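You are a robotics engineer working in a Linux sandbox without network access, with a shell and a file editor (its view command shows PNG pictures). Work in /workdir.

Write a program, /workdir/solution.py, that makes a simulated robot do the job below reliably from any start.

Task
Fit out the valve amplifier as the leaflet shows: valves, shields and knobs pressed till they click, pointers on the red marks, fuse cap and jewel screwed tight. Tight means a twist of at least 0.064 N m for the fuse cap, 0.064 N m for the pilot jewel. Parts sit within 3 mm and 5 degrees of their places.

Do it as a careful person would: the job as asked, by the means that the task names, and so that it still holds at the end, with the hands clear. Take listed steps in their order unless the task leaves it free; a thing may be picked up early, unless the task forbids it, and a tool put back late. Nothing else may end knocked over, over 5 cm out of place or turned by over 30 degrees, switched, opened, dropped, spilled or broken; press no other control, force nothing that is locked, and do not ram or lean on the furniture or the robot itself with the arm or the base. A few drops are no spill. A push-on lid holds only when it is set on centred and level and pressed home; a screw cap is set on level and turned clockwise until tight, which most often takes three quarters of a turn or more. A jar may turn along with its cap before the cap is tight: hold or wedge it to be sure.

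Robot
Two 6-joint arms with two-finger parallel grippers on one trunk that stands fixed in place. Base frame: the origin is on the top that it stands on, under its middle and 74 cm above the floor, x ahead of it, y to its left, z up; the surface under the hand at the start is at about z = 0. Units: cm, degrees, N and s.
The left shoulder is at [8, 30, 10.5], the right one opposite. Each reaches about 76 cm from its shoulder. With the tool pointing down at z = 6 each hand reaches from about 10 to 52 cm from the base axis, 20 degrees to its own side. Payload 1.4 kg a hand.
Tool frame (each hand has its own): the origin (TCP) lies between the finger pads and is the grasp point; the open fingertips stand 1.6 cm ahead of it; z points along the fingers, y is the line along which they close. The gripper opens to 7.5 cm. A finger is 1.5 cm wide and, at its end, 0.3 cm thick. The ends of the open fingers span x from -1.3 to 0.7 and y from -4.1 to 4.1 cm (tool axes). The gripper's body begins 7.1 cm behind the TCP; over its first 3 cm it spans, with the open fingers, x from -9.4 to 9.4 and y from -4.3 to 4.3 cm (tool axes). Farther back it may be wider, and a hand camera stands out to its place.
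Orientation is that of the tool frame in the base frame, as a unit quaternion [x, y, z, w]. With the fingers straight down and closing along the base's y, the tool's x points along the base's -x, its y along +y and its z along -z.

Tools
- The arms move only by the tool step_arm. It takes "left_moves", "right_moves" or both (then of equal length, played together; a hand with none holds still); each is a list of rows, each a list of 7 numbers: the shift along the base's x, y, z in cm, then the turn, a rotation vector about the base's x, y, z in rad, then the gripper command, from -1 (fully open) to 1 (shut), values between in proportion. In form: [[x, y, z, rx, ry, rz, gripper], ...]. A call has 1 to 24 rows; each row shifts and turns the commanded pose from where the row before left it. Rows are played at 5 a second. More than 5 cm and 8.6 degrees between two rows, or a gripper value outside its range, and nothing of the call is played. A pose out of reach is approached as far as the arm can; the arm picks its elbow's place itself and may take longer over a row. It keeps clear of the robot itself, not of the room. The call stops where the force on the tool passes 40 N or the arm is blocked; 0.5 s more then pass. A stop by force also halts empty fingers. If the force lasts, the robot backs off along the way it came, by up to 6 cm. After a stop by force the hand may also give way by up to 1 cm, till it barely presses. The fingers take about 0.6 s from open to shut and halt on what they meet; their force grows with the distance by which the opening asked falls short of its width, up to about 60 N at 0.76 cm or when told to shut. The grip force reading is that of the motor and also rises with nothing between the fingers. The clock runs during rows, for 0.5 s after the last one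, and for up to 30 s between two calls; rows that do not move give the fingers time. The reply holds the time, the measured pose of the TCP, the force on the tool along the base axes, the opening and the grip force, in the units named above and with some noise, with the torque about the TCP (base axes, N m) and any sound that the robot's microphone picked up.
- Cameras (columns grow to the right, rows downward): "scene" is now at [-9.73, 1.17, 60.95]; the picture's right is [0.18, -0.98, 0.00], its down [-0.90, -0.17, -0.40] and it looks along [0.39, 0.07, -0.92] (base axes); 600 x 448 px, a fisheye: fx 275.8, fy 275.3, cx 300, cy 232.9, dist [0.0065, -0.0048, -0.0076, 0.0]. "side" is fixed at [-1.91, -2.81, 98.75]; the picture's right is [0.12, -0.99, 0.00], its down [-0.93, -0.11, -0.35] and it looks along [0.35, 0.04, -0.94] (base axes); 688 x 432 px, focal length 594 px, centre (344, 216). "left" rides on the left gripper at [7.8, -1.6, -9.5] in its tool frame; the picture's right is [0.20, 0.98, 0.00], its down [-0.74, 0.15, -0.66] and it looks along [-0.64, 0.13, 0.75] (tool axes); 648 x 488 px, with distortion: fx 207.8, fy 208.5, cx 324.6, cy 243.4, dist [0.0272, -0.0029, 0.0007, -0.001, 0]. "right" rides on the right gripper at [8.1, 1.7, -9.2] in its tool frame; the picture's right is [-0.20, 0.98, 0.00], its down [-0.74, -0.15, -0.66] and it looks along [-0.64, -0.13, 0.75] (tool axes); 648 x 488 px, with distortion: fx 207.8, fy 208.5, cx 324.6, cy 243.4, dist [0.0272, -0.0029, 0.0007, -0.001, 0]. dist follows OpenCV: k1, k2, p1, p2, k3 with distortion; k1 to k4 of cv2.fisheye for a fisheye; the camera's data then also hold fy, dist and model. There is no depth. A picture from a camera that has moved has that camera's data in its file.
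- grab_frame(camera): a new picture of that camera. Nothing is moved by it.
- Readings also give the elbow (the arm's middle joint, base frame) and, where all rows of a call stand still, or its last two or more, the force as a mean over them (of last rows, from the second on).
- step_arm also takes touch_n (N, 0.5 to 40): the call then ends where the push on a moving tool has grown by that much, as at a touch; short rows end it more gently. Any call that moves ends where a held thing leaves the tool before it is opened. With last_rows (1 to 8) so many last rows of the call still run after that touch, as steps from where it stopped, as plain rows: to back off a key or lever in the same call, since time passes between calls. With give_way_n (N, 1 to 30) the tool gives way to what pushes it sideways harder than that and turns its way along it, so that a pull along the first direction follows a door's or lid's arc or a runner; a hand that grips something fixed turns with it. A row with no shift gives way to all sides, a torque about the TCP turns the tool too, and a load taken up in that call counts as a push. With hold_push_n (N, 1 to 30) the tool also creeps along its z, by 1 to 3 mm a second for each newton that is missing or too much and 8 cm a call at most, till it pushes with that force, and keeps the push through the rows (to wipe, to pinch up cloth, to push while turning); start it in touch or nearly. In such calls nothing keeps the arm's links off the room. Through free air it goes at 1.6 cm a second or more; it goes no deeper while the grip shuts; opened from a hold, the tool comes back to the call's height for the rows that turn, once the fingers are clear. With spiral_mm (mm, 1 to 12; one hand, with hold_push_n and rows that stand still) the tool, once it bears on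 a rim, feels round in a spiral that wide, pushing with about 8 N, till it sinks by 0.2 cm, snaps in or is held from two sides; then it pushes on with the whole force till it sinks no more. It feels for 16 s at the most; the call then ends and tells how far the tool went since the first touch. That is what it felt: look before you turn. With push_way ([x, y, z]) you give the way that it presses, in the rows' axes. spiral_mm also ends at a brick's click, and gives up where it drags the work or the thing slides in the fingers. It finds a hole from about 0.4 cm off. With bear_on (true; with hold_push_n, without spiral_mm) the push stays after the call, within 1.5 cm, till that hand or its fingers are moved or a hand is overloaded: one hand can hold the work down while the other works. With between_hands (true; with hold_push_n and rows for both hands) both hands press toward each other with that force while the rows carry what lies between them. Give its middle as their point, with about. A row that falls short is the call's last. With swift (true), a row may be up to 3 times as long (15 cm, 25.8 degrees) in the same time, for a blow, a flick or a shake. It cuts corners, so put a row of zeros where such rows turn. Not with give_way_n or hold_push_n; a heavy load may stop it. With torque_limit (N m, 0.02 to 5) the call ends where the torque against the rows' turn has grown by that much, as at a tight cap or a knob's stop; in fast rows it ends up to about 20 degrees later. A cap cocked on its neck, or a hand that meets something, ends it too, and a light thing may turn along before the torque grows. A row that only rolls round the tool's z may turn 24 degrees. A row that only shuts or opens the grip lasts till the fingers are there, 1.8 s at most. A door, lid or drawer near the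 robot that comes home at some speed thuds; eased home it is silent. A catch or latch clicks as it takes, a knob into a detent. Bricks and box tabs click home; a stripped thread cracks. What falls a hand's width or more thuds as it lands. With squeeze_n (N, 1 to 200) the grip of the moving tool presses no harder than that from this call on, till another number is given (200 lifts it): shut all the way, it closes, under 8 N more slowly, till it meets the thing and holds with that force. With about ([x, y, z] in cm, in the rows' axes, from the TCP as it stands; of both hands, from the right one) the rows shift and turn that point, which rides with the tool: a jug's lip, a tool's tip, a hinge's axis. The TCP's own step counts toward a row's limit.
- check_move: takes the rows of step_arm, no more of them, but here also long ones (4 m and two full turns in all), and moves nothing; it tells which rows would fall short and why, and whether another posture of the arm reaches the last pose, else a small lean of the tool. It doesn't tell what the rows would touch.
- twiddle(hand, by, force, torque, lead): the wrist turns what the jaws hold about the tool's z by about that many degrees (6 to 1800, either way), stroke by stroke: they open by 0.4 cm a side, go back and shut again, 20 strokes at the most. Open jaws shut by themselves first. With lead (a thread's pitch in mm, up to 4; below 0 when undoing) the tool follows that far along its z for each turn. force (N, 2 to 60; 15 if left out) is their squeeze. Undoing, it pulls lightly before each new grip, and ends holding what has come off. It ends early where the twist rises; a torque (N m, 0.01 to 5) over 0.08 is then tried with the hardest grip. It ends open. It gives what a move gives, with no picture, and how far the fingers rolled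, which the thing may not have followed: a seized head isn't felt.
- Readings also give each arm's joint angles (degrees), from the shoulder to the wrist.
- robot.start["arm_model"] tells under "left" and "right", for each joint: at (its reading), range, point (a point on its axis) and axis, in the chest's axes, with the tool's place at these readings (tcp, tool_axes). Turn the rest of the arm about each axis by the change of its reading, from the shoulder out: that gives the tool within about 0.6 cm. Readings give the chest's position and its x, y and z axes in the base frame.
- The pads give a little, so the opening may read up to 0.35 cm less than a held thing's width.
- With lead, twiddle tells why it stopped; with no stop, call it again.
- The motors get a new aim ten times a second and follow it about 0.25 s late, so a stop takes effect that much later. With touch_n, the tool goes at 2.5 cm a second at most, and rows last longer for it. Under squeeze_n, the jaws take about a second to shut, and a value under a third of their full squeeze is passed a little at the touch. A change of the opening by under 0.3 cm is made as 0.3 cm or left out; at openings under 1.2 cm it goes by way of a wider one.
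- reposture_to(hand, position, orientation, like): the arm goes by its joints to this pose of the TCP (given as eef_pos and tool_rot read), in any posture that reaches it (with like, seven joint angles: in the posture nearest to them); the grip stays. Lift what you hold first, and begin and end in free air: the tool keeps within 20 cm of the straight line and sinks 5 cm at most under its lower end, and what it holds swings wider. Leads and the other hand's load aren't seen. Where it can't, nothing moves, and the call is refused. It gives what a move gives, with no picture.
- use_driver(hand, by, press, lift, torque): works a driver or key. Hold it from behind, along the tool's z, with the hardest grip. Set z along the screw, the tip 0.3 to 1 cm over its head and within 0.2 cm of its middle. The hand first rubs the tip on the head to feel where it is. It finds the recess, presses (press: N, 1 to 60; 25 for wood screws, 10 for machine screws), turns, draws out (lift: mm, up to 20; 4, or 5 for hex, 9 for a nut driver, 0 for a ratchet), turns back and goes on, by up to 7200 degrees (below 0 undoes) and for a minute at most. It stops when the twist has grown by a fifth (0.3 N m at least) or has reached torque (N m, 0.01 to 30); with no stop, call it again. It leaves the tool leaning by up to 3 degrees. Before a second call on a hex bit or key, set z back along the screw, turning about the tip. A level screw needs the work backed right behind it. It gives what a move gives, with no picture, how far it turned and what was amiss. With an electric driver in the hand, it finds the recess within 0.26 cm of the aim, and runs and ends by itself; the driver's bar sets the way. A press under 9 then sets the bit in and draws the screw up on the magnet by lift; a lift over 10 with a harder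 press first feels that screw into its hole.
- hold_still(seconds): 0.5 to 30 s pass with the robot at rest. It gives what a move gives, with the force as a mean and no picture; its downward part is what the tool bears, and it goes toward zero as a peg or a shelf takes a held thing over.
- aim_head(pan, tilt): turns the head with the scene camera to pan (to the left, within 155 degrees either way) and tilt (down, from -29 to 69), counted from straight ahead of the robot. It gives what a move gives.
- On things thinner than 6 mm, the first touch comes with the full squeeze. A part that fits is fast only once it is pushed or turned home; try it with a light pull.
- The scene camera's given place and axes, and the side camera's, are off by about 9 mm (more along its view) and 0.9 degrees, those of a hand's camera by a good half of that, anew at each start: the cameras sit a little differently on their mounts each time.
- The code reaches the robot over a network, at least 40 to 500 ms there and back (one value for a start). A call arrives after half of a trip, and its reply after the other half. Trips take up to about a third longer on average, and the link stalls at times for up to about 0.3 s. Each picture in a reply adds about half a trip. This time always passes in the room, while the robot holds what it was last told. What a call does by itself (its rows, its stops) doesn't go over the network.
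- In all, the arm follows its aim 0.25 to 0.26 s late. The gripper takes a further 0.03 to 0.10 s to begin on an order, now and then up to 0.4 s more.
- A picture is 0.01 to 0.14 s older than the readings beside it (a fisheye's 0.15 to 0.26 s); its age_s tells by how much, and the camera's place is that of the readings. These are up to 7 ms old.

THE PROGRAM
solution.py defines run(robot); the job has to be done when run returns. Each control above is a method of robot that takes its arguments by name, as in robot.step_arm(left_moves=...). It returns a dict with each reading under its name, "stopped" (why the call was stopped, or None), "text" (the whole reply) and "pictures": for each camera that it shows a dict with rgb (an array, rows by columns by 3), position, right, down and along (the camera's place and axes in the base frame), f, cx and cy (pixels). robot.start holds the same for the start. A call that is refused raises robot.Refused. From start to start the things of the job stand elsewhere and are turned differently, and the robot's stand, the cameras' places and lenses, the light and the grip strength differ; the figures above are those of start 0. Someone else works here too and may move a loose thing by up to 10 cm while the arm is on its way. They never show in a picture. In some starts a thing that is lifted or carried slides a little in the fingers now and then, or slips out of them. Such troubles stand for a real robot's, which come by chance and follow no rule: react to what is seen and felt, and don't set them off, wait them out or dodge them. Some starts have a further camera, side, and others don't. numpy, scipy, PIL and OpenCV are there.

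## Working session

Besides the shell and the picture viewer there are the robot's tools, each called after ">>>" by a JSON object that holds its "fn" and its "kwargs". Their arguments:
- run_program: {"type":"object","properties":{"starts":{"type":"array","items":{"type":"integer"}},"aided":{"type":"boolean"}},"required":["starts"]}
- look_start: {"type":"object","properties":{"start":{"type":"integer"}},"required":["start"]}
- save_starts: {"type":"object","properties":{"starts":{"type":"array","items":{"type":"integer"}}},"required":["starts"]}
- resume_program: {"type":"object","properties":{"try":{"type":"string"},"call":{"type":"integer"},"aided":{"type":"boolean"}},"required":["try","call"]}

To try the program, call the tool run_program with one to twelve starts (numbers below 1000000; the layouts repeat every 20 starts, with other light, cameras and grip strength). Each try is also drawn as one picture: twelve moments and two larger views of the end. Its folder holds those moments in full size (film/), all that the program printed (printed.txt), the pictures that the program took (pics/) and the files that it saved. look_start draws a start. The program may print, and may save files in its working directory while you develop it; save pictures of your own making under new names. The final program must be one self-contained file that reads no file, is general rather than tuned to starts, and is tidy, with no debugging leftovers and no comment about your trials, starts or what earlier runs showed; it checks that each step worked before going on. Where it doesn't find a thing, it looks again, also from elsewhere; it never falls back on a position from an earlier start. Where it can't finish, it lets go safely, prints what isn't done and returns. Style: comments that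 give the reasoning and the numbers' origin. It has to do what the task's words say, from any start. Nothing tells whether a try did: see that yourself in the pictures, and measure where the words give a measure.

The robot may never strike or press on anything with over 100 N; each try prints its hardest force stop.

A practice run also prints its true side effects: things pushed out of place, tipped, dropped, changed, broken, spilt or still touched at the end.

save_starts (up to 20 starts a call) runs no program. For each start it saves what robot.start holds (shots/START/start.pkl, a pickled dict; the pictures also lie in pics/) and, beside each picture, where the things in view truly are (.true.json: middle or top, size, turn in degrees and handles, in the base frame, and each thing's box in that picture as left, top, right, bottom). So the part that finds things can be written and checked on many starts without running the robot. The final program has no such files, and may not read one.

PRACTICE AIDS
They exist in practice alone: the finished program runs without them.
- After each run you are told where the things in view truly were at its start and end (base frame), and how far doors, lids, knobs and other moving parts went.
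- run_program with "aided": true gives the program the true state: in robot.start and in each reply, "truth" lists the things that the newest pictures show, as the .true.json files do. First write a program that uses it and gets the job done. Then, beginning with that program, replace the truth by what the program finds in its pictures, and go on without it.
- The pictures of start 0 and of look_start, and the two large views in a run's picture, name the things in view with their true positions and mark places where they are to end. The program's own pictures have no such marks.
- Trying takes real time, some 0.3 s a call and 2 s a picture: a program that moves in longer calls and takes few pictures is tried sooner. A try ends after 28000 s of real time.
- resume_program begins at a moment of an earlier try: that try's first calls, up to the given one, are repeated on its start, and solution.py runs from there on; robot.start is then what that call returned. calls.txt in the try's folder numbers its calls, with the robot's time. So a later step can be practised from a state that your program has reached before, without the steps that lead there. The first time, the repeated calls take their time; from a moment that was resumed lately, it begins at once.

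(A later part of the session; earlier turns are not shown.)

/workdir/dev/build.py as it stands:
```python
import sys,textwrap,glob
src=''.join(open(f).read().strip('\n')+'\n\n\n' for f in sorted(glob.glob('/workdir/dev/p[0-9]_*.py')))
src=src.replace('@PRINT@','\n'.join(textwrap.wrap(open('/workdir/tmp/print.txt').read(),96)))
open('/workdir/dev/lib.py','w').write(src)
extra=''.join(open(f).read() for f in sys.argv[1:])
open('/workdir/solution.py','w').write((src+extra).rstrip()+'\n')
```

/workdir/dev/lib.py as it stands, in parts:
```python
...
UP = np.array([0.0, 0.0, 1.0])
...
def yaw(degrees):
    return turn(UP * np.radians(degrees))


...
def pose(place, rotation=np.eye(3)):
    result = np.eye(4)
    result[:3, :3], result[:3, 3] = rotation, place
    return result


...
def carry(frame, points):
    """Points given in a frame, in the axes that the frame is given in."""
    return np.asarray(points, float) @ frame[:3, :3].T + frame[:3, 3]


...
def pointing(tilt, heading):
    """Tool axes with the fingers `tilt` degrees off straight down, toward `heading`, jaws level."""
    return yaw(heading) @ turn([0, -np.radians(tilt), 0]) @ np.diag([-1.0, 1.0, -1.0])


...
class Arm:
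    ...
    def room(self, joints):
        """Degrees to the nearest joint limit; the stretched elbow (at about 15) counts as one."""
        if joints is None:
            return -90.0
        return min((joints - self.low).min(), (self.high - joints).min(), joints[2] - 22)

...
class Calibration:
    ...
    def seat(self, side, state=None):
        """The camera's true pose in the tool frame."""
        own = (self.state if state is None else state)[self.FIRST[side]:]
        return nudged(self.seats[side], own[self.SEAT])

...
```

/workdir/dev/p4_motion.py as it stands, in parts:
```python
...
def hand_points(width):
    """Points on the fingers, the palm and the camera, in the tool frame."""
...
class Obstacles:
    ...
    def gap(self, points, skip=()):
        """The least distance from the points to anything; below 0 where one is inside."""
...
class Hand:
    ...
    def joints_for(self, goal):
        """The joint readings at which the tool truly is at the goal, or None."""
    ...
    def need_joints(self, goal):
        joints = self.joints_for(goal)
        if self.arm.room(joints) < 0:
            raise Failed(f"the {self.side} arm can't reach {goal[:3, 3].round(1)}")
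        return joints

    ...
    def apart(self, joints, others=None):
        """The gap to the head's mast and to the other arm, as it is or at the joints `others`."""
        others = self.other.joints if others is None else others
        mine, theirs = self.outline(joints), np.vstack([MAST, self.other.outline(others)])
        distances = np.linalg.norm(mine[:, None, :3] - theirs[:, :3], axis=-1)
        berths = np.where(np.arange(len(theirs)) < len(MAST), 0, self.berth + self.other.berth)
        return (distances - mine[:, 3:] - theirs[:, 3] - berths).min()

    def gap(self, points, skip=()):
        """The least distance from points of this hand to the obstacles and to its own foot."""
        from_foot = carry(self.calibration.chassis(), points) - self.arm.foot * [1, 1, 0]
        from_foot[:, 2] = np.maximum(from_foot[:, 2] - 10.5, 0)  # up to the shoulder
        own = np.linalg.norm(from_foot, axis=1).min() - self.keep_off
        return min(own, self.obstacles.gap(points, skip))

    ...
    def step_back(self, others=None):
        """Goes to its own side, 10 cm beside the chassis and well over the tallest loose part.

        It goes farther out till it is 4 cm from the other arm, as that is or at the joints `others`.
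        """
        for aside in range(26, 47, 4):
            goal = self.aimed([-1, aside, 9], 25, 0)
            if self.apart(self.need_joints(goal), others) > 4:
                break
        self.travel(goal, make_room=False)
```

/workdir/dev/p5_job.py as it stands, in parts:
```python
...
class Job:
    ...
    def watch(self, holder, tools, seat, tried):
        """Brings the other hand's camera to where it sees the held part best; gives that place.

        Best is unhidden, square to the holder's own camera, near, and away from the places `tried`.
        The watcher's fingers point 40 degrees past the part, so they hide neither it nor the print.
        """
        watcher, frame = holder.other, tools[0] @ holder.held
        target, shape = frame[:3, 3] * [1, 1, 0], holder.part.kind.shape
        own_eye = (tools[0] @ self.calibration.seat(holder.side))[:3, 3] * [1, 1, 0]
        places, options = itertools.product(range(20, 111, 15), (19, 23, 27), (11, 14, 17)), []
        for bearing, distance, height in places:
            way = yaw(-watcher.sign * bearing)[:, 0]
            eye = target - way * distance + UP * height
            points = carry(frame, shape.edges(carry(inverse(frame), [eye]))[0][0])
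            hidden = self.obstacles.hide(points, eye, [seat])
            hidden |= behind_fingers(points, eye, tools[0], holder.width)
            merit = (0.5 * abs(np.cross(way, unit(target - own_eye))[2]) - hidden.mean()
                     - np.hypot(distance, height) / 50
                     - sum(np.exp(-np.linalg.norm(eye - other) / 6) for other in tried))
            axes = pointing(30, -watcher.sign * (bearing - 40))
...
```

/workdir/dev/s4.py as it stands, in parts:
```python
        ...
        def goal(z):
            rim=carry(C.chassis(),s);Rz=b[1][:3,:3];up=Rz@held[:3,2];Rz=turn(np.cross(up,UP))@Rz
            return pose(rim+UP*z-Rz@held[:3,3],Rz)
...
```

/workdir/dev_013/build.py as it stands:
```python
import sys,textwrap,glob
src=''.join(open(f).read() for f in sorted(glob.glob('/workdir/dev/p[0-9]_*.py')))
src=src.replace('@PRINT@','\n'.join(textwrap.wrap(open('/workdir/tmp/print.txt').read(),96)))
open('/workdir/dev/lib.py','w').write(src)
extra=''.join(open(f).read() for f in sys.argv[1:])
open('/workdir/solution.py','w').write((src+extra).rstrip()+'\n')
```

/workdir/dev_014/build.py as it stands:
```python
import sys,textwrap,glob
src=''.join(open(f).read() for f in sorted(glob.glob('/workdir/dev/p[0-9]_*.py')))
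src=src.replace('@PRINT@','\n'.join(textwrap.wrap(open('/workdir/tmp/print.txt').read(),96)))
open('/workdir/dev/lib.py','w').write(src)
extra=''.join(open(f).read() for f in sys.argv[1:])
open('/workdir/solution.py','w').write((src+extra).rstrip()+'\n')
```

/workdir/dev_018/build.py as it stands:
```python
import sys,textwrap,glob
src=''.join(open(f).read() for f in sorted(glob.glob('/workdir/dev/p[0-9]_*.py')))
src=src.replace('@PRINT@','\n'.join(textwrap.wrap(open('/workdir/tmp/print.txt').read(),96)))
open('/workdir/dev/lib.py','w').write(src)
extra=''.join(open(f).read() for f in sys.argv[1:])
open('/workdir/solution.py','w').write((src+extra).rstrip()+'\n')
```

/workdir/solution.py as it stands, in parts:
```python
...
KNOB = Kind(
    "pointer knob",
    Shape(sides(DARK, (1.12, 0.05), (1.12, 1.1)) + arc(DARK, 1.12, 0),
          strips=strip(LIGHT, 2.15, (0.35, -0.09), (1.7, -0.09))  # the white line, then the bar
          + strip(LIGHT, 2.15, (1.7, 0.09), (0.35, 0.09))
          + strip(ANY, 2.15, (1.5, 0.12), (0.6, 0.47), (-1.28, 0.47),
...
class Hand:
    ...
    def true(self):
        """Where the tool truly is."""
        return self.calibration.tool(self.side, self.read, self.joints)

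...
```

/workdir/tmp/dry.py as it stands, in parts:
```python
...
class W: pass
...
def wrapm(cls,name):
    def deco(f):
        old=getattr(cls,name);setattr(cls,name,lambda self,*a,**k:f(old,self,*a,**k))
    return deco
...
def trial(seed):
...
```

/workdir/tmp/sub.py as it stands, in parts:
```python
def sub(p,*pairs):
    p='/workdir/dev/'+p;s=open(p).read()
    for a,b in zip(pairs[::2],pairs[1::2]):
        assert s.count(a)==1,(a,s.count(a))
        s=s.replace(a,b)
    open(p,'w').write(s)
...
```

```bash
sleep 560; cd /workdir/tmp; wc -l d1.txt d2.txt; grep -hE "FAIL|Trying|LIMIT" d1.txt d2.txt | cut -c1-600
```

```text
   53 d1.txt
   52 d2.txt
  105 total
FAIL 234 [29.1  1.8  1.6] calls 224 parks 0 apart 2.0 preamp valve5.8 gap -1.0 valve shield5.8 right 27s moved valve shield [  4.9 -19.8] | moved valve shield [ 11.1 -17. ] | [valve shield-5.8] Trying again: no valve shield is in sight. | [valve shield-5.8] Trying again: no valve shield is in sight. | [valve shield-5.8] Trying again: no valve shield is in sight. | [valve shield-5.8] Giving up: no valve shield is in sight. | [valve shield-5.8] Not done: valve shield, fuse, fuse cap, pilot jewel, pointer knob, pointer knob, pointer knob.
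FAIL 235 [33.3  0.   2. ] calls 223 parks 0 apart 2.9 power valve0.0 gap -1.0 valve shield5.8 right 26s moved valve shield [  6.1 -18.6] | moved valve shield [ 12.9 -17.1] | [valve shield-5.8] Trying again: no valve shield is in sight. | [valve shield-5.8] Trying again: no valve shield is in sight. | [valve shield-5.8] Trying again: no valve shield is in sight. | [valve shield-5.8] Giving up: no valve shield is in sight. | [valve shield-5.8] Not done: valve shield, fuse, fuse cap, pilot jewel, pointer knob, pointer knob, pointer knob.
FAIL 300 [27.4 -2.9 -1. ] calls 209 parks 1 apart 2.2 power valve0.0 gap -1.0 valve shield5.8 right 27s moved valve shield [  4.7 -18.4] | moved valve shield [  1.  -21.2] | [valve shield-5.8] Trying again: no valve shield is in sight. | [fuse cap12.2] Trying again: the right hand finds no place to watch from. | [fuse cap12.2] Trying again: the right hand finds no place to watch from. | [fuse cap12.2] Trying again: the right hand finds no place to watch from. | [fuse cap12.2] Giving up: the right hand finds no place to watch from. | [fuse cap12.2] Not done: fuse cap, pilot jewel, pointer knob,
ok   302 [27.5 -3.2 -0.7] calls 394 parks 1 apart 1.9 fuse cap12.2 gap -1.0 valve shield5.8 right 44s moved valve shield [ -1.4 -19.4] | moved valve shield [  1.3 -22.3] | [valve shield-5.8] Trying again: no valve shield is in sight.
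ok   304 [32.2 -3.1 -0. ] calls 382 parks 0 apart 2.0 tighten fuse cap gap -1.0 valve shield0.0 right 36s moved valve shield [  5.1 -19.3] | moved valve shield [  1.5 -22. ] | [valve shield-5.8] Trying again: no valve shield is in sight.
ok   307 [32.5  1.7  1.1] calls 370 parks 1 apart 2.3 power valve0.0 gap -4.5 pointer knob-5.8 right 36s moved pointer knob [ -9.4 -32.5] | moved pointer knob [ -9.2 -24.5] | [pointer knob-5.8] Trying again: the right arm has no clear way to [ -2. -19.   8.].
ok   315 [33.5  2.1 -1.3] calls 382 parks 0 apart 2.6 preamp valve5.8 gap -1.0 valve shield5.8 right 31s moved valve shield [ -0.7 -18.3] | moved valve shield [  0.6 -21.9] | [valve shield-5.8] Trying again: no valve shield is in sight.
```

```bash
cd /workdir/tmp; sleep 200; grep -hE "FAIL|Trying|LIMIT" d1.txt d2.txt | cut -c1-60; cat > dry2.py <<'EOF'
import dry,sys,collections
from dry import *
@wrapm(Job,'watch')
def _(old,self,holder,tools,seat,tried):
    w=holder.other;target=(tools[0]@holder.held)[:3,3]*[1,1,0];postures=[holder.joints]+[holder.need_joints(t) for t in tools];why=collections.Counter();w.opening=1.5;good=[]
    for bearing,distance,height in itertools.product(range(20,111,15),(19,23,27),(11,14,17)):
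        eye=target-yaw(-w.sign*bearing)[:,0]*distance+UP*height;axes=pointing(30,-w.sign*(bearing-40));goal=pose(eye-axes@self.calibration.seat(w.side)[:3,3],axes)
        if w.gap(carry(goal,hand_points(1.5)))<=2: why['gap']+=1;continue
        j=w.joints_for(goal)
        if w.arm.room(j)<=3: why['room']+=1;continue
        if not all(w.apart(j,o)>3 for o in postures): why['apart']+=1;continue
        good.append((bearing,distance,height))
    sys.stdout.write('   %s %s good %d %s %s\n'%(W.step,holder.side,len(good),dict(why),good if len(good)<8 else ''))
    return old(self,holder,tools,seat,tried)
for seed in sys.argv[1].split(','): trial(int(seed))
EOF
export OMP_NUM_THREADS=1; (python3 dry2.py 300,2 -m > e1.txt 2>&1 & python3 dry2.py 4,6 > e2.txt 2>&1; wait); cat e1.txt e2.txt | cut -c1-220
```

```text
FAIL 234 [29.1  1.8  1.6] calls 224 parks 0 apart 2.0 preamp
FAIL 235 [33.3  0.   2. ] calls 223 parks 0 apart 2.9 power 
FAIL 300 [27.4 -2.9 -1. ] calls 209 parks 1 apart 2.2 power 
ok   302 [27.5 -3.2 -0.7] calls 394 parks 1 apart 1.9 fuse c
ok   304 [32.2 -3.1 -0. ] calls 382 parks 0 apart 2.0 tighte
ok   307 [32.5  1.7  1.1] calls 370 parks 1 apart 2.3 power 
ok   315 [33.5  2.1 -1.3] calls 382 parks 0 apart 2.6 preamp
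ok   355 [27.9  1.5 -1.6] calls 404 parks 2 apart 1.9 pointe
   rectifier valve5.8 left good 11 {'apart': 29, 'room': 2, 'gap': 21} 
   power valve0.0 left good 20 {'apart': 23, 'room': 1, 'gap': 19} 
   power valve-5.8 left good 19 {'apart': 30, 'room': 1, 'gap': 13} 
   preamp valve5.8 right good 37 {'apart': 14, 'room': 4, 'gap': 8} 
   preamp valve0.0 right good 26 {'apart': 21, 'room': 4, 'gap': 12} 
   preamp valve-5.8 right good 23 {'apart': 19, 'room': 4, 'gap': 17} 
   valve shield5.8 right good 23 {'apart': 28, 'room': 4, 'gap': 8} 
   valve shield0.0 right good 16 {'apart': 31, 'room': 4, 'gap': 12} 
   valve shield-5.8 right good 26 {'apart': 15, 'room': 4, 'gap': 18} 
   fuse12.2 left good 5 {'apart': 22, 'room': 8, 'gap': 28} [(50, 27, 11), (50, 27, 14), (50, 27, 17), (65, 27, 14), (65, 27, 17)]
   fuse cap12.2 left good 0 {'apart': 27, 'room': 8, 'gap': 28} []
   fuse cap12.2 left good 0 {'apart': 27, 'room': 8, 'gap': 28} []
   fuse cap12.2 left good 0 {'apart': 27, 'room': 8, 'gap': 28} []
   fuse cap12.2 left good 0 {'apart': 27, 'room': 8, 'gap': 28} []
FAIL 300 [27.4 -2.9 -1. ] calls 209 parks 1 apart 2.2 power valve0.0 gap -1.0 valve shield5.8 right 32s moved valve shield [  4.7 -18.4] | moved valve shield [  1.  -21.2] | [valve shield-5.8] Trying again: no valve shie
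   rectifier valve5.8 left good 24 {'apart': 14, 'room': 4, 'gap': 21} 
   power valve0.0 left good 29 {'apart': 13, 'gap': 18, 'room': 3} 
   power valve-5.8 left good 32 {'apart': 16, 'gap': 12, 'room': 3} 
   preamp valve5.8 right good 39 {'apart': 14, 'room': 4, 'gap': 6} 
   preamp valve0.0 right good 30 {'apart': 19, 'room': 3, 'gap': 11} 
   preamp valve-5.8 right good 27 {'apart': 16, 'room': 4, 'gap': 16} 
   valve shield5.8 right good 28 {'apart': 25, 'room': 4, 'gap': 6} 
   valve shield0.0 right good 24 {'apart': 25, 'room': 3, 'gap': 11} 
   valve shield-5.8 right good 30 {'apart': 12, 'room': 4, 'gap': 17} 
   fuse12.2 left good 13 {'apart': 17, 'room': 8, 'gap': 25} 
   fuse cap12.2 left good 13 {'apart': 17, 'room': 8, 'gap': 25} 
   pilot jewel-12.2 left good 31 {'apart': 23, 'room': 3, 'gap': 6} 
   pointer knob5.8 right good 20 {'apart': 30, 'room': 7, 'gap': 6} 
   pointer knob0.0 right good 16 {'apart': 29, 'room': 7, 'gap': 11} 
   pointer knob-5.8 right good 14 {'apart': 26, 'room': 7, 'gap': 16} 
ok   2 [32.6  1.8 -0.1] calls 356 parks 0 apart 2.0 preamp valve5.8 gap -3.8 fuse cap12.2 left 41s moved valve shield [  0.4 -30.4] | moved fuse cap [-10.8  31.7]
   rectifier valve5.8 left good 23 {'apart': 15, 'room': 4, 'gap': 21} 
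   power valve0.0 left good 28 {'apart': 14, 'room': 3, 'gap': 18} 
   power valve-5.8 left good 31 {'apart': 17, 'room': 3, 'gap': 12} 
   preamp valve5.8 right good 36 {'apart': 13, 'room': 5, 'gap': 9} 
   preamp valve0.0 right good 28 {'apart': 19, 'room': 4, 'gap': 12} 
   preamp valve-5.8 right good 21 {'apart': 21, 'room': 4, 'gap': 17} 
   valve shield5.8 right good 22 {'apart': 27, 'room': 5, 'gap': 9} 
   valve shield0.0 right good 26 {'apart': 21, 'room': 4, 'gap': 12} 
   valve shield-5.8 right good 22 {'apart': 18, 'room': 4, 'gap': 19} 
   fuse12.2 left good 9 {'apart': 22, 'room': 9, 'gap': 23} 
   fuse cap12.2 left good 11 {'apart': 20, 'room': 9, 'gap': 23} 
   pilot jewel-12.2 left good 22 {'apart': 25, 'room': 5, 'gap': 11} 
   pointer knob5.8 right good 19 {'apart': 22, 'room': 8, 'gap': 14} 
   pointer knob0.0 right good 13 {'apart': 25, 'room': 12, 'gap': 13} 
   pointer knob-5.8 right good 12 {'apart': 24, 'room': 10, 'gap': 17} 
ok   4 [28.   1.6 -1.5] calls 365 parks 2 apart 2.0 preamp valve5.8 gap 0.2 pilot jewel-12.2 left 63s 
   rectifier valve5.8 left good 13 {'apart': 23, 'room': 7, 'gap': 20} 
   power valve0.0 left good 20 {'apart': 20, 'room': 4, 'gap': 19} 
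   power valve-5.8 left good 18 {'apart': 30, 'gap': 12, 'room': 3} 
   preamp valve5.8 right good 27 {'apart': 25, 'gap': 8, 'room': 3} 
   preamp valve0.0 right good 24 {'apart': 24, 'room': 2, 'gap': 13} 
   preamp valve-5.8 right good 21 {'apart': 22, 'room': 3, 'gap': 17} 
   valve shield5.8 right good 24 {'apart': 28, 'gap': 8, 'room': 3} 
   valve shield0.0 right good 20 {'apart': 28, 'room': 2, 'gap': 13} 
   valve shield-5.8 right good 31 {'apart': 12, 'room': 3, 'gap': 17} 
   fuse12.2 left good 6 {'room': 17, 'apart': 13, 'gap': 27} [(50, 27, 11), (50, 27, 14), (50, 27, 17), (65, 27, 14), (65, 27, 17), (80, 27, 17)]
   fuse cap12.2 left good 6 {'room': 17, 'apart': 13, 'gap': 27} [(50, 27, 11), (50, 27, 14), (50, 27, 17), (65, 27, 14), (65, 27, 17), (80, 27, 17)]
   pilot jewel-12.2 left good 17 {'apart': 41, 'room': 3, 'gap': 2} 
   pointer knob5.8 right good 19 {'apart': 30, 'gap': 11, 'room': 3} 
   pointer knob0.0 right good 15 {'apart': 28, 'room': 6, 'gap': 14} 
   pointer knob-5.8 right good 12 {'apart': 27, 'room': 7, 'gap': 17} 
ok   6 [32.8  7.5 -0.8] calls 347 parks 0 apart 2.1 pointer knob0.0 gap 0.2 pilot jewel-12.2 left 37s 
```

```bash
cd /workdir/tmp; grep -hE "^ok   (355|307)" d1.txt d2.txt | cut -c1-500; python3 - <<'EOF'
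from sub import sub
sub('p5_job.py','''        places, options = itertools.product(range(20, 111, 15), (19, 23, 27), (11, 14, 17)), []
        for bearing, distance, height in places:
''','''        places = itertools.product(range(20, 111, 15), range(19, 36, 4), range(11, 21, 3))
        options = []
        for bearing, distance, height in places:
''')
sub('../tmp/dry2.py',"(19,23,27),(11,14,17)","range(19,36,4),range(11,21,3)","    return old(self,holder,tools,seat,tried)","    e=old(self,holder,tools,seat,tried);sys.stdout.write('      chosen %.0f %.0f\\n'%(np.linalg.norm((e-target)[:2]),e[2]));return e")
EOF
cd ..; python3 dev/build.py; cd tmp; export OMP_NUM_THREADS=1; (python3 dry2.py 300,2 -m > e1.txt 2>&1 & python3 dry2.py 4,6 > e2.txt 2>&1; wait); cat e1.txt e2.txt | cut -c1-160 | awk '/chosen/{print prev, $0; next}{prev=$0} /^ok|^FAIL/{print}'
```

```text
ok   307 [32.5  1.7  1.1] calls 370 parks 1 apart 2.3 power valve0.0 gap -4.5 pointer knob-5.8 right 36s moved pointer knob [ -9.4 -32.5] | moved pointer knob [ -9.2 -24.5] | [pointer knob-5.8] Trying again: the right arm has no clear way to [ -2. -19.   8.].
ok   355 [27.9  1.5 -1.6] calls 404 parks 2 apart 1.9 pointer knob0.0 gap -1.1 valve shield5.8 right 44s moved valve shield [ -1.5 -23.7] | moved valve shield [  2.3 -21.8] | [valve shield-5.8] Trying again: no valve shield is in sight.
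   rectifier valve5.8 left good 48 {'apart': 42, 'room': 18, 'gap': 32}        chosen 23 11
   power valve0.0 left good 58 {'apart': 32, 'room': 19, 'gap': 31}        chosen 27 11
   power valve-5.8 left good 57 {'apart': 40, 'room': 14, 'gap': 29}        chosen 27 11
   preamp valve5.8 right good 83 {'apart': 17, 'room': 22, 'gap': 18}        chosen 19 11
   preamp valve0.0 right good 73 {'apart': 25, 'room': 23, 'gap': 19}        chosen 19 11
   preamp valve-5.8 right good 71 {'apart': 26, 'room': 21, 'gap': 22}        chosen 19 14
   valve shield5.8 right good 66 {'apart': 34, 'room': 22, 'gap': 18}        chosen 23 11
   valve shield0.0 right good 58 {'apart': 40, 'room': 23, 'gap': 19}        chosen 23 14
   valve shield-5.8 right good 75 {'apart': 21, 'room': 21, 'gap': 23}        chosen 19 11
   fuse12.2 left good 37 {'apart': 36, 'room': 30, 'gap': 37}        chosen 27 11
   fuse cap12.2 left good 31 {'apart': 42, 'room': 30, 'gap': 37}        chosen 31 17
   pilot jewel-12.2 left good 41 {'gap': 26, 'apart': 46, 'room': 27}        chosen 27 11
   pointer knob5.8 right good 56 {'apart': 32, 'room': 33, 'gap': 19}        chosen 23 11
   pointer knob0.0 right good 53 {'apart': 36, 'room': 34, 'gap': 17}        chosen 23 14
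   pointer knob-5.8 right good 50 {'apart': 37, 'room': 32, 'gap': 21}        chosen 23 17
ok   300 [27.4 -2.9 -1. ] calls 405 parks 2 apart 1.6 pointer knob5.8 gap -1.0 valve shield5.8 right 67s moved valve shield [  4.7 -18.4] | moved valve shield [
   rectifier valve5.8 left good 67 {'apart': 22, 'room': 22, 'gap': 29}        chosen 23 11
   power valve0.0 left good 77 {'apart': 19, 'room': 18, 'gap': 26}        chosen 23 11
   power valve-5.8 left good 77 {'apart': 22, 'room': 19, 'gap': 22}        chosen 23 11
   preamp valve5.8 right good 83 {'apart': 16, 'room': 25, 'gap': 16}        chosen 19 11
   preamp valve0.0 right good 73 {'apart': 24, 'room': 26, 'gap': 17}        chosen 19 11
   preamp valve-5.8 right good 72 {'apart': 19, 'room': 27, 'gap': 22}        chosen 19 14
   valve shield5.8 right good 69 {'apart': 30, 'room': 25, 'gap': 16}        chosen 23 11
   valve shield0.0 right good 66 {'apart': 31, 'room': 26, 'gap': 17}        chosen 19 11
   valve shield-5.8 right good 75 {'apart': 15, 'room': 27, 'gap': 23}        chosen 19 11
   fuse12.2 left good 49 {'apart': 27, 'room': 31, 'gap': 33}        chosen 23 11
   fuse cap12.2 left good 49 {'apart': 27, 'room': 31, 'gap': 33}        chosen 23 14
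   pilot jewel-12.2 left good 70 {'apart': 31, 'room': 20, 'gap': 19}        chosen 23 11
   pointer knob5.8 right good 55 {'apart': 39, 'room': 31, 'gap': 15}        chosen 23 14
   pointer knob0.0 right good 56 {'apart': 40, 'room': 29, 'gap': 15}        chosen 23 14
   pointer knob-5.8 right good 54 {'apart': 36, 'room': 31, 'gap': 19}        chosen 27 14
ok   2 [32.6  1.8 -0.1] calls 356 parks 0 apart 2.0 preamp valve5.8 gap -3.8 fuse cap12.2 left 54s moved valve shield [  0.4 -30.4] | moved fuse cap [-10.8  31.
   rectifier valve5.8 left good 65 {'apart': 23, 'room': 23, 'gap': 29}        chosen 23 11
   power valve0.0 left good 70 {'apart': 19, 'room': 24, 'gap': 27}        chosen 23 14
   power valve-5.8 left good 69 {'apart': 23, 'room': 23, 'gap': 25}        chosen 23 11
   preamp valve5.8 right good 78 {'apart': 17, 'room': 21, 'gap': 24}        chosen 19 11
   preamp valve0.0 right good 73 {'apart': 23, 'room': 23, 'gap': 21}        chosen 19 11
   preamp valve-5.8 right good 66 {'apart': 26, 'room': 23, 'gap': 25}        chosen 19 14
   valve shield5.8 right good 60 {'apart': 35, 'room': 21, 'gap': 24}        chosen 23 11
   valve shield0.0 right good 70 {'apart': 26, 'room': 23, 'gap': 21}        chosen 19 11
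   valve shield-5.8 right good 67 {'apart': 23, 'room': 23, 'gap': 27}        chosen 19 11
   fuse12.2 left good 46 {'apart': 32, 'room': 31, 'gap': 31}        chosen 27 11
   fuse cap12.2 left good 49 {'apart': 29, 'room': 31, 'gap': 31}        chosen 23 11
   pilot jewel-12.2 left good 50 {'apart': 35, 'room': 27, 'gap': 28}        chosen 23 11
   pointer knob5.8 right good 51 {'apart': 30, 'room': 30, 'gap': 29}        chosen 23 14
   pointer knob0.0 right good 48 {'apart': 35, 'room': 33, 'gap': 24}        chosen 23 14
   pointer knob-5.8 right good 48 {'apart': 32, 'room': 36, 'gap': 24}        chosen 23 17
ok   4 [28.   1.6 -1.5] calls 365 parks 2 apart 2.0 preamp valve5.8 gap 0.2 pilot jewel-12.2 left 66s 
   rectifier valve5.8 left good 51 {'apart': 31, 'room': 29, 'gap': 29}        chosen 27 11
   power valve0.0 left good 65 {'apart': 27, 'room': 21, 'gap': 27}        chosen 23 14
   power valve-5.8 left good 64 {'apart': 39, 'room': 17, 'gap': 20}        chosen 27 11
   preamp valve5.8 right good 67 {'apart': 32, 'gap': 17, 'room': 24}        chosen 23 11
   preamp valve0.0 right good 67 {'apart': 31, 'room': 20, 'gap': 22}        chosen 19 14
   preamp valve-5.8 right good 62 {'apart': 29, 'room': 25, 'gap': 24}        chosen 19 14
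   valve shield5.8 right good 62 {'apart': 37, 'gap': 17, 'room': 24}        chosen 23 11
   valve shield0.0 right good 62 {'apart': 36, 'room': 20, 'gap': 22}        chosen 23 14
   valve shield-5.8 right good 77 {'apart': 14, 'room': 25, 'gap': 24}        chosen 19 11
   fuse12.2 left good 38 {'room': 46, 'apart': 21, 'gap': 35}        chosen 27 11
   fuse cap12.2 left good 38 {'room': 46, 'apart': 21, 'gap': 35}        chosen 27 11
   pilot jewel-12.2 left good 53 {'apart': 53, 'room': 22, 'gap': 12}        chosen 27 11
   pointer knob5.8 right good 49 {'apart': 38, 'room': 33, 'gap': 20}        chosen 19 17
   pointer knob0.0 right good 48 {'apart': 40, 'room': 27, 'gap': 25}        chosen 23 14
   pointer knob-5.8 right good 48 {'apart': 38, 'room': 30, 'gap': 24}        chosen 27 14
ok   6 [32.8  7.5 -0.8] calls 347 parks 0 apart 2.1 pointer knob0.0 gap 0.2 pilot jewel-12.2 left 48s 
```

```bash
cd /workdir/tmp; cat > dry3.py <<'EOF'
# dry run with injected mishaps
import dry,sys
from dry import *
@wrapm(Hand,'press')
def _(old,h,goal,forces):
    if forces[-1]==8: W.deaf=W.rng.random()<.12
    old(h,goal,forces)
    if W.deaf: h.clicks=0
    return True
@wrapm(Job,'watch')
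def _(old,j,holder,tools,seat,tried):
    W.off=W.rng.random()<.2;return old(j,holder,tools,seat,tried)
@wrapm(Hand,'slide')
def _(old,h,goal,pace=.6):
    if pace==.4 and W.off: goal=pose(goal[:3,3]+[.35,0,1],goal[:3,:3])
    old(h,goal,pace)
@wrapm(Job,'sight')
def _(old,j,views,part,*a):
    f,s=old(j,views,part,*a)
    if len(views)==2 and part.kind is KNOB and W.rng.random()<.2:
        f=f@pose([0,0,0],yaw(W.rng.choice([-7,7])));W.true[-1].frame=f
    return f,s
for seed in range(int(sys.argv[1]),int(sys.argv[2])): trial(seed)
EOF
cd ..; python3 dev/build.py; awk 'length>100{print FILENAME": "FNR}' solution.py; python3 -m pyflakes solution.py 2>&1 | head; cp solution.py /workdir/sol_022.py; cd tmp; export OMP_NUM_THREADS=1; nohup python3 dry3.py 400 470 -m > d3.txt 2>&1 &
```

```text
solution.py: 1299
python3.13: No module named pyflakes
```

```bash
cd /workdir/tmp; python3 - <<'EOF'
from sub import sub
sub('p4_motion.py',"        It goes farther out till it is 4 cm from the other arm, as that is or at the joints `others`.\n","        It goes farther out till it is 4 cm from the other arm, as it is or at the joints `others`.\n")
EOF
cd ..; python3 dev/build.py; awk 'length>100{print FILENAME": "FNR}' solution.py; cp solution.py sol_022.py; diff <(cat runs/021_start47/solution.py | head -1943) solution.py
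```

```text
994a995
>         self.berth = 0.0  # cm that it keeps from the other arm beyond the outline
1021,1022c1022,1023
<         fell_short = "out of reach" if "out of reach" in reply["text"] else None
<         self.stopped = reply["stopped"] or fell_short
---
>         fell_short = re.search("out of reach.*", reply["text"])
>         self.stopped = reply["stopped"] or (fell_short and fell_short[0])
1117c1118,1121
<         """Goes along a path of joint angles on which nothing should stop it."""
---
>         """Goes along a path of joint angles on which nothing should stop it.
> 
>         Where the robot holds it back from the other arm or its own foot, later plans keep wider.
>         """
1119c1123,1126
<             self.keep_off += 0.5 * (self.stopped == "out of reach")  # it came too near its own foot
---
>             if "other arm" in self.stopped:
>                 self.berth += 2
>             elif "out of reach" in self.stopped:
>                 self.keep_off += 0.5
1194c1201,1202
<         return (distances - mine[:, 3:] - theirs[:, 3]).min()
---
>         berths = np.where(np.arange(len(theirs)) < len(MAST), 0, self.berth + self.other.berth)
>         return (distances - mine[:, 3:] - theirs[:, 3] - berths).min()
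1273c1281
<             self.other.step_back()
---
>             self.other.step_back(end)
1288,1290c1296,1305
<     def step_back(self):
<         """Goes to its own side, 10 cm beside the chassis and well over the tallest loose part."""
<         self.travel(self.aimed([-1, 26, 9], 25, 0), make_room=False)
---
>     def step_back(self, others=None):
>         """Goes to its own side, 10 cm beside the chassis and well over the tallest loose part.
> 
>         It goes farther out till it is 4 cm from the other arm, as it is or at the joints `others`.
>         """
>         for aside in range(26, 47, 4):
>             goal = self.aimed([-1, aside, 9], 25, 0)
>             if self.apart(self.need_joints(goal), others) > 4:
>                 break
>         self.travel(goal, make_room=False)
1604c1619,1620
<         places, options = itertools.product(range(20, 111, 15), (19, 23, 27), (11, 14, 17)), []
---
>         places = itertools.product(range(20, 111, 15), range(19, 36, 4), range(11, 21, 3))
>         options = []
```

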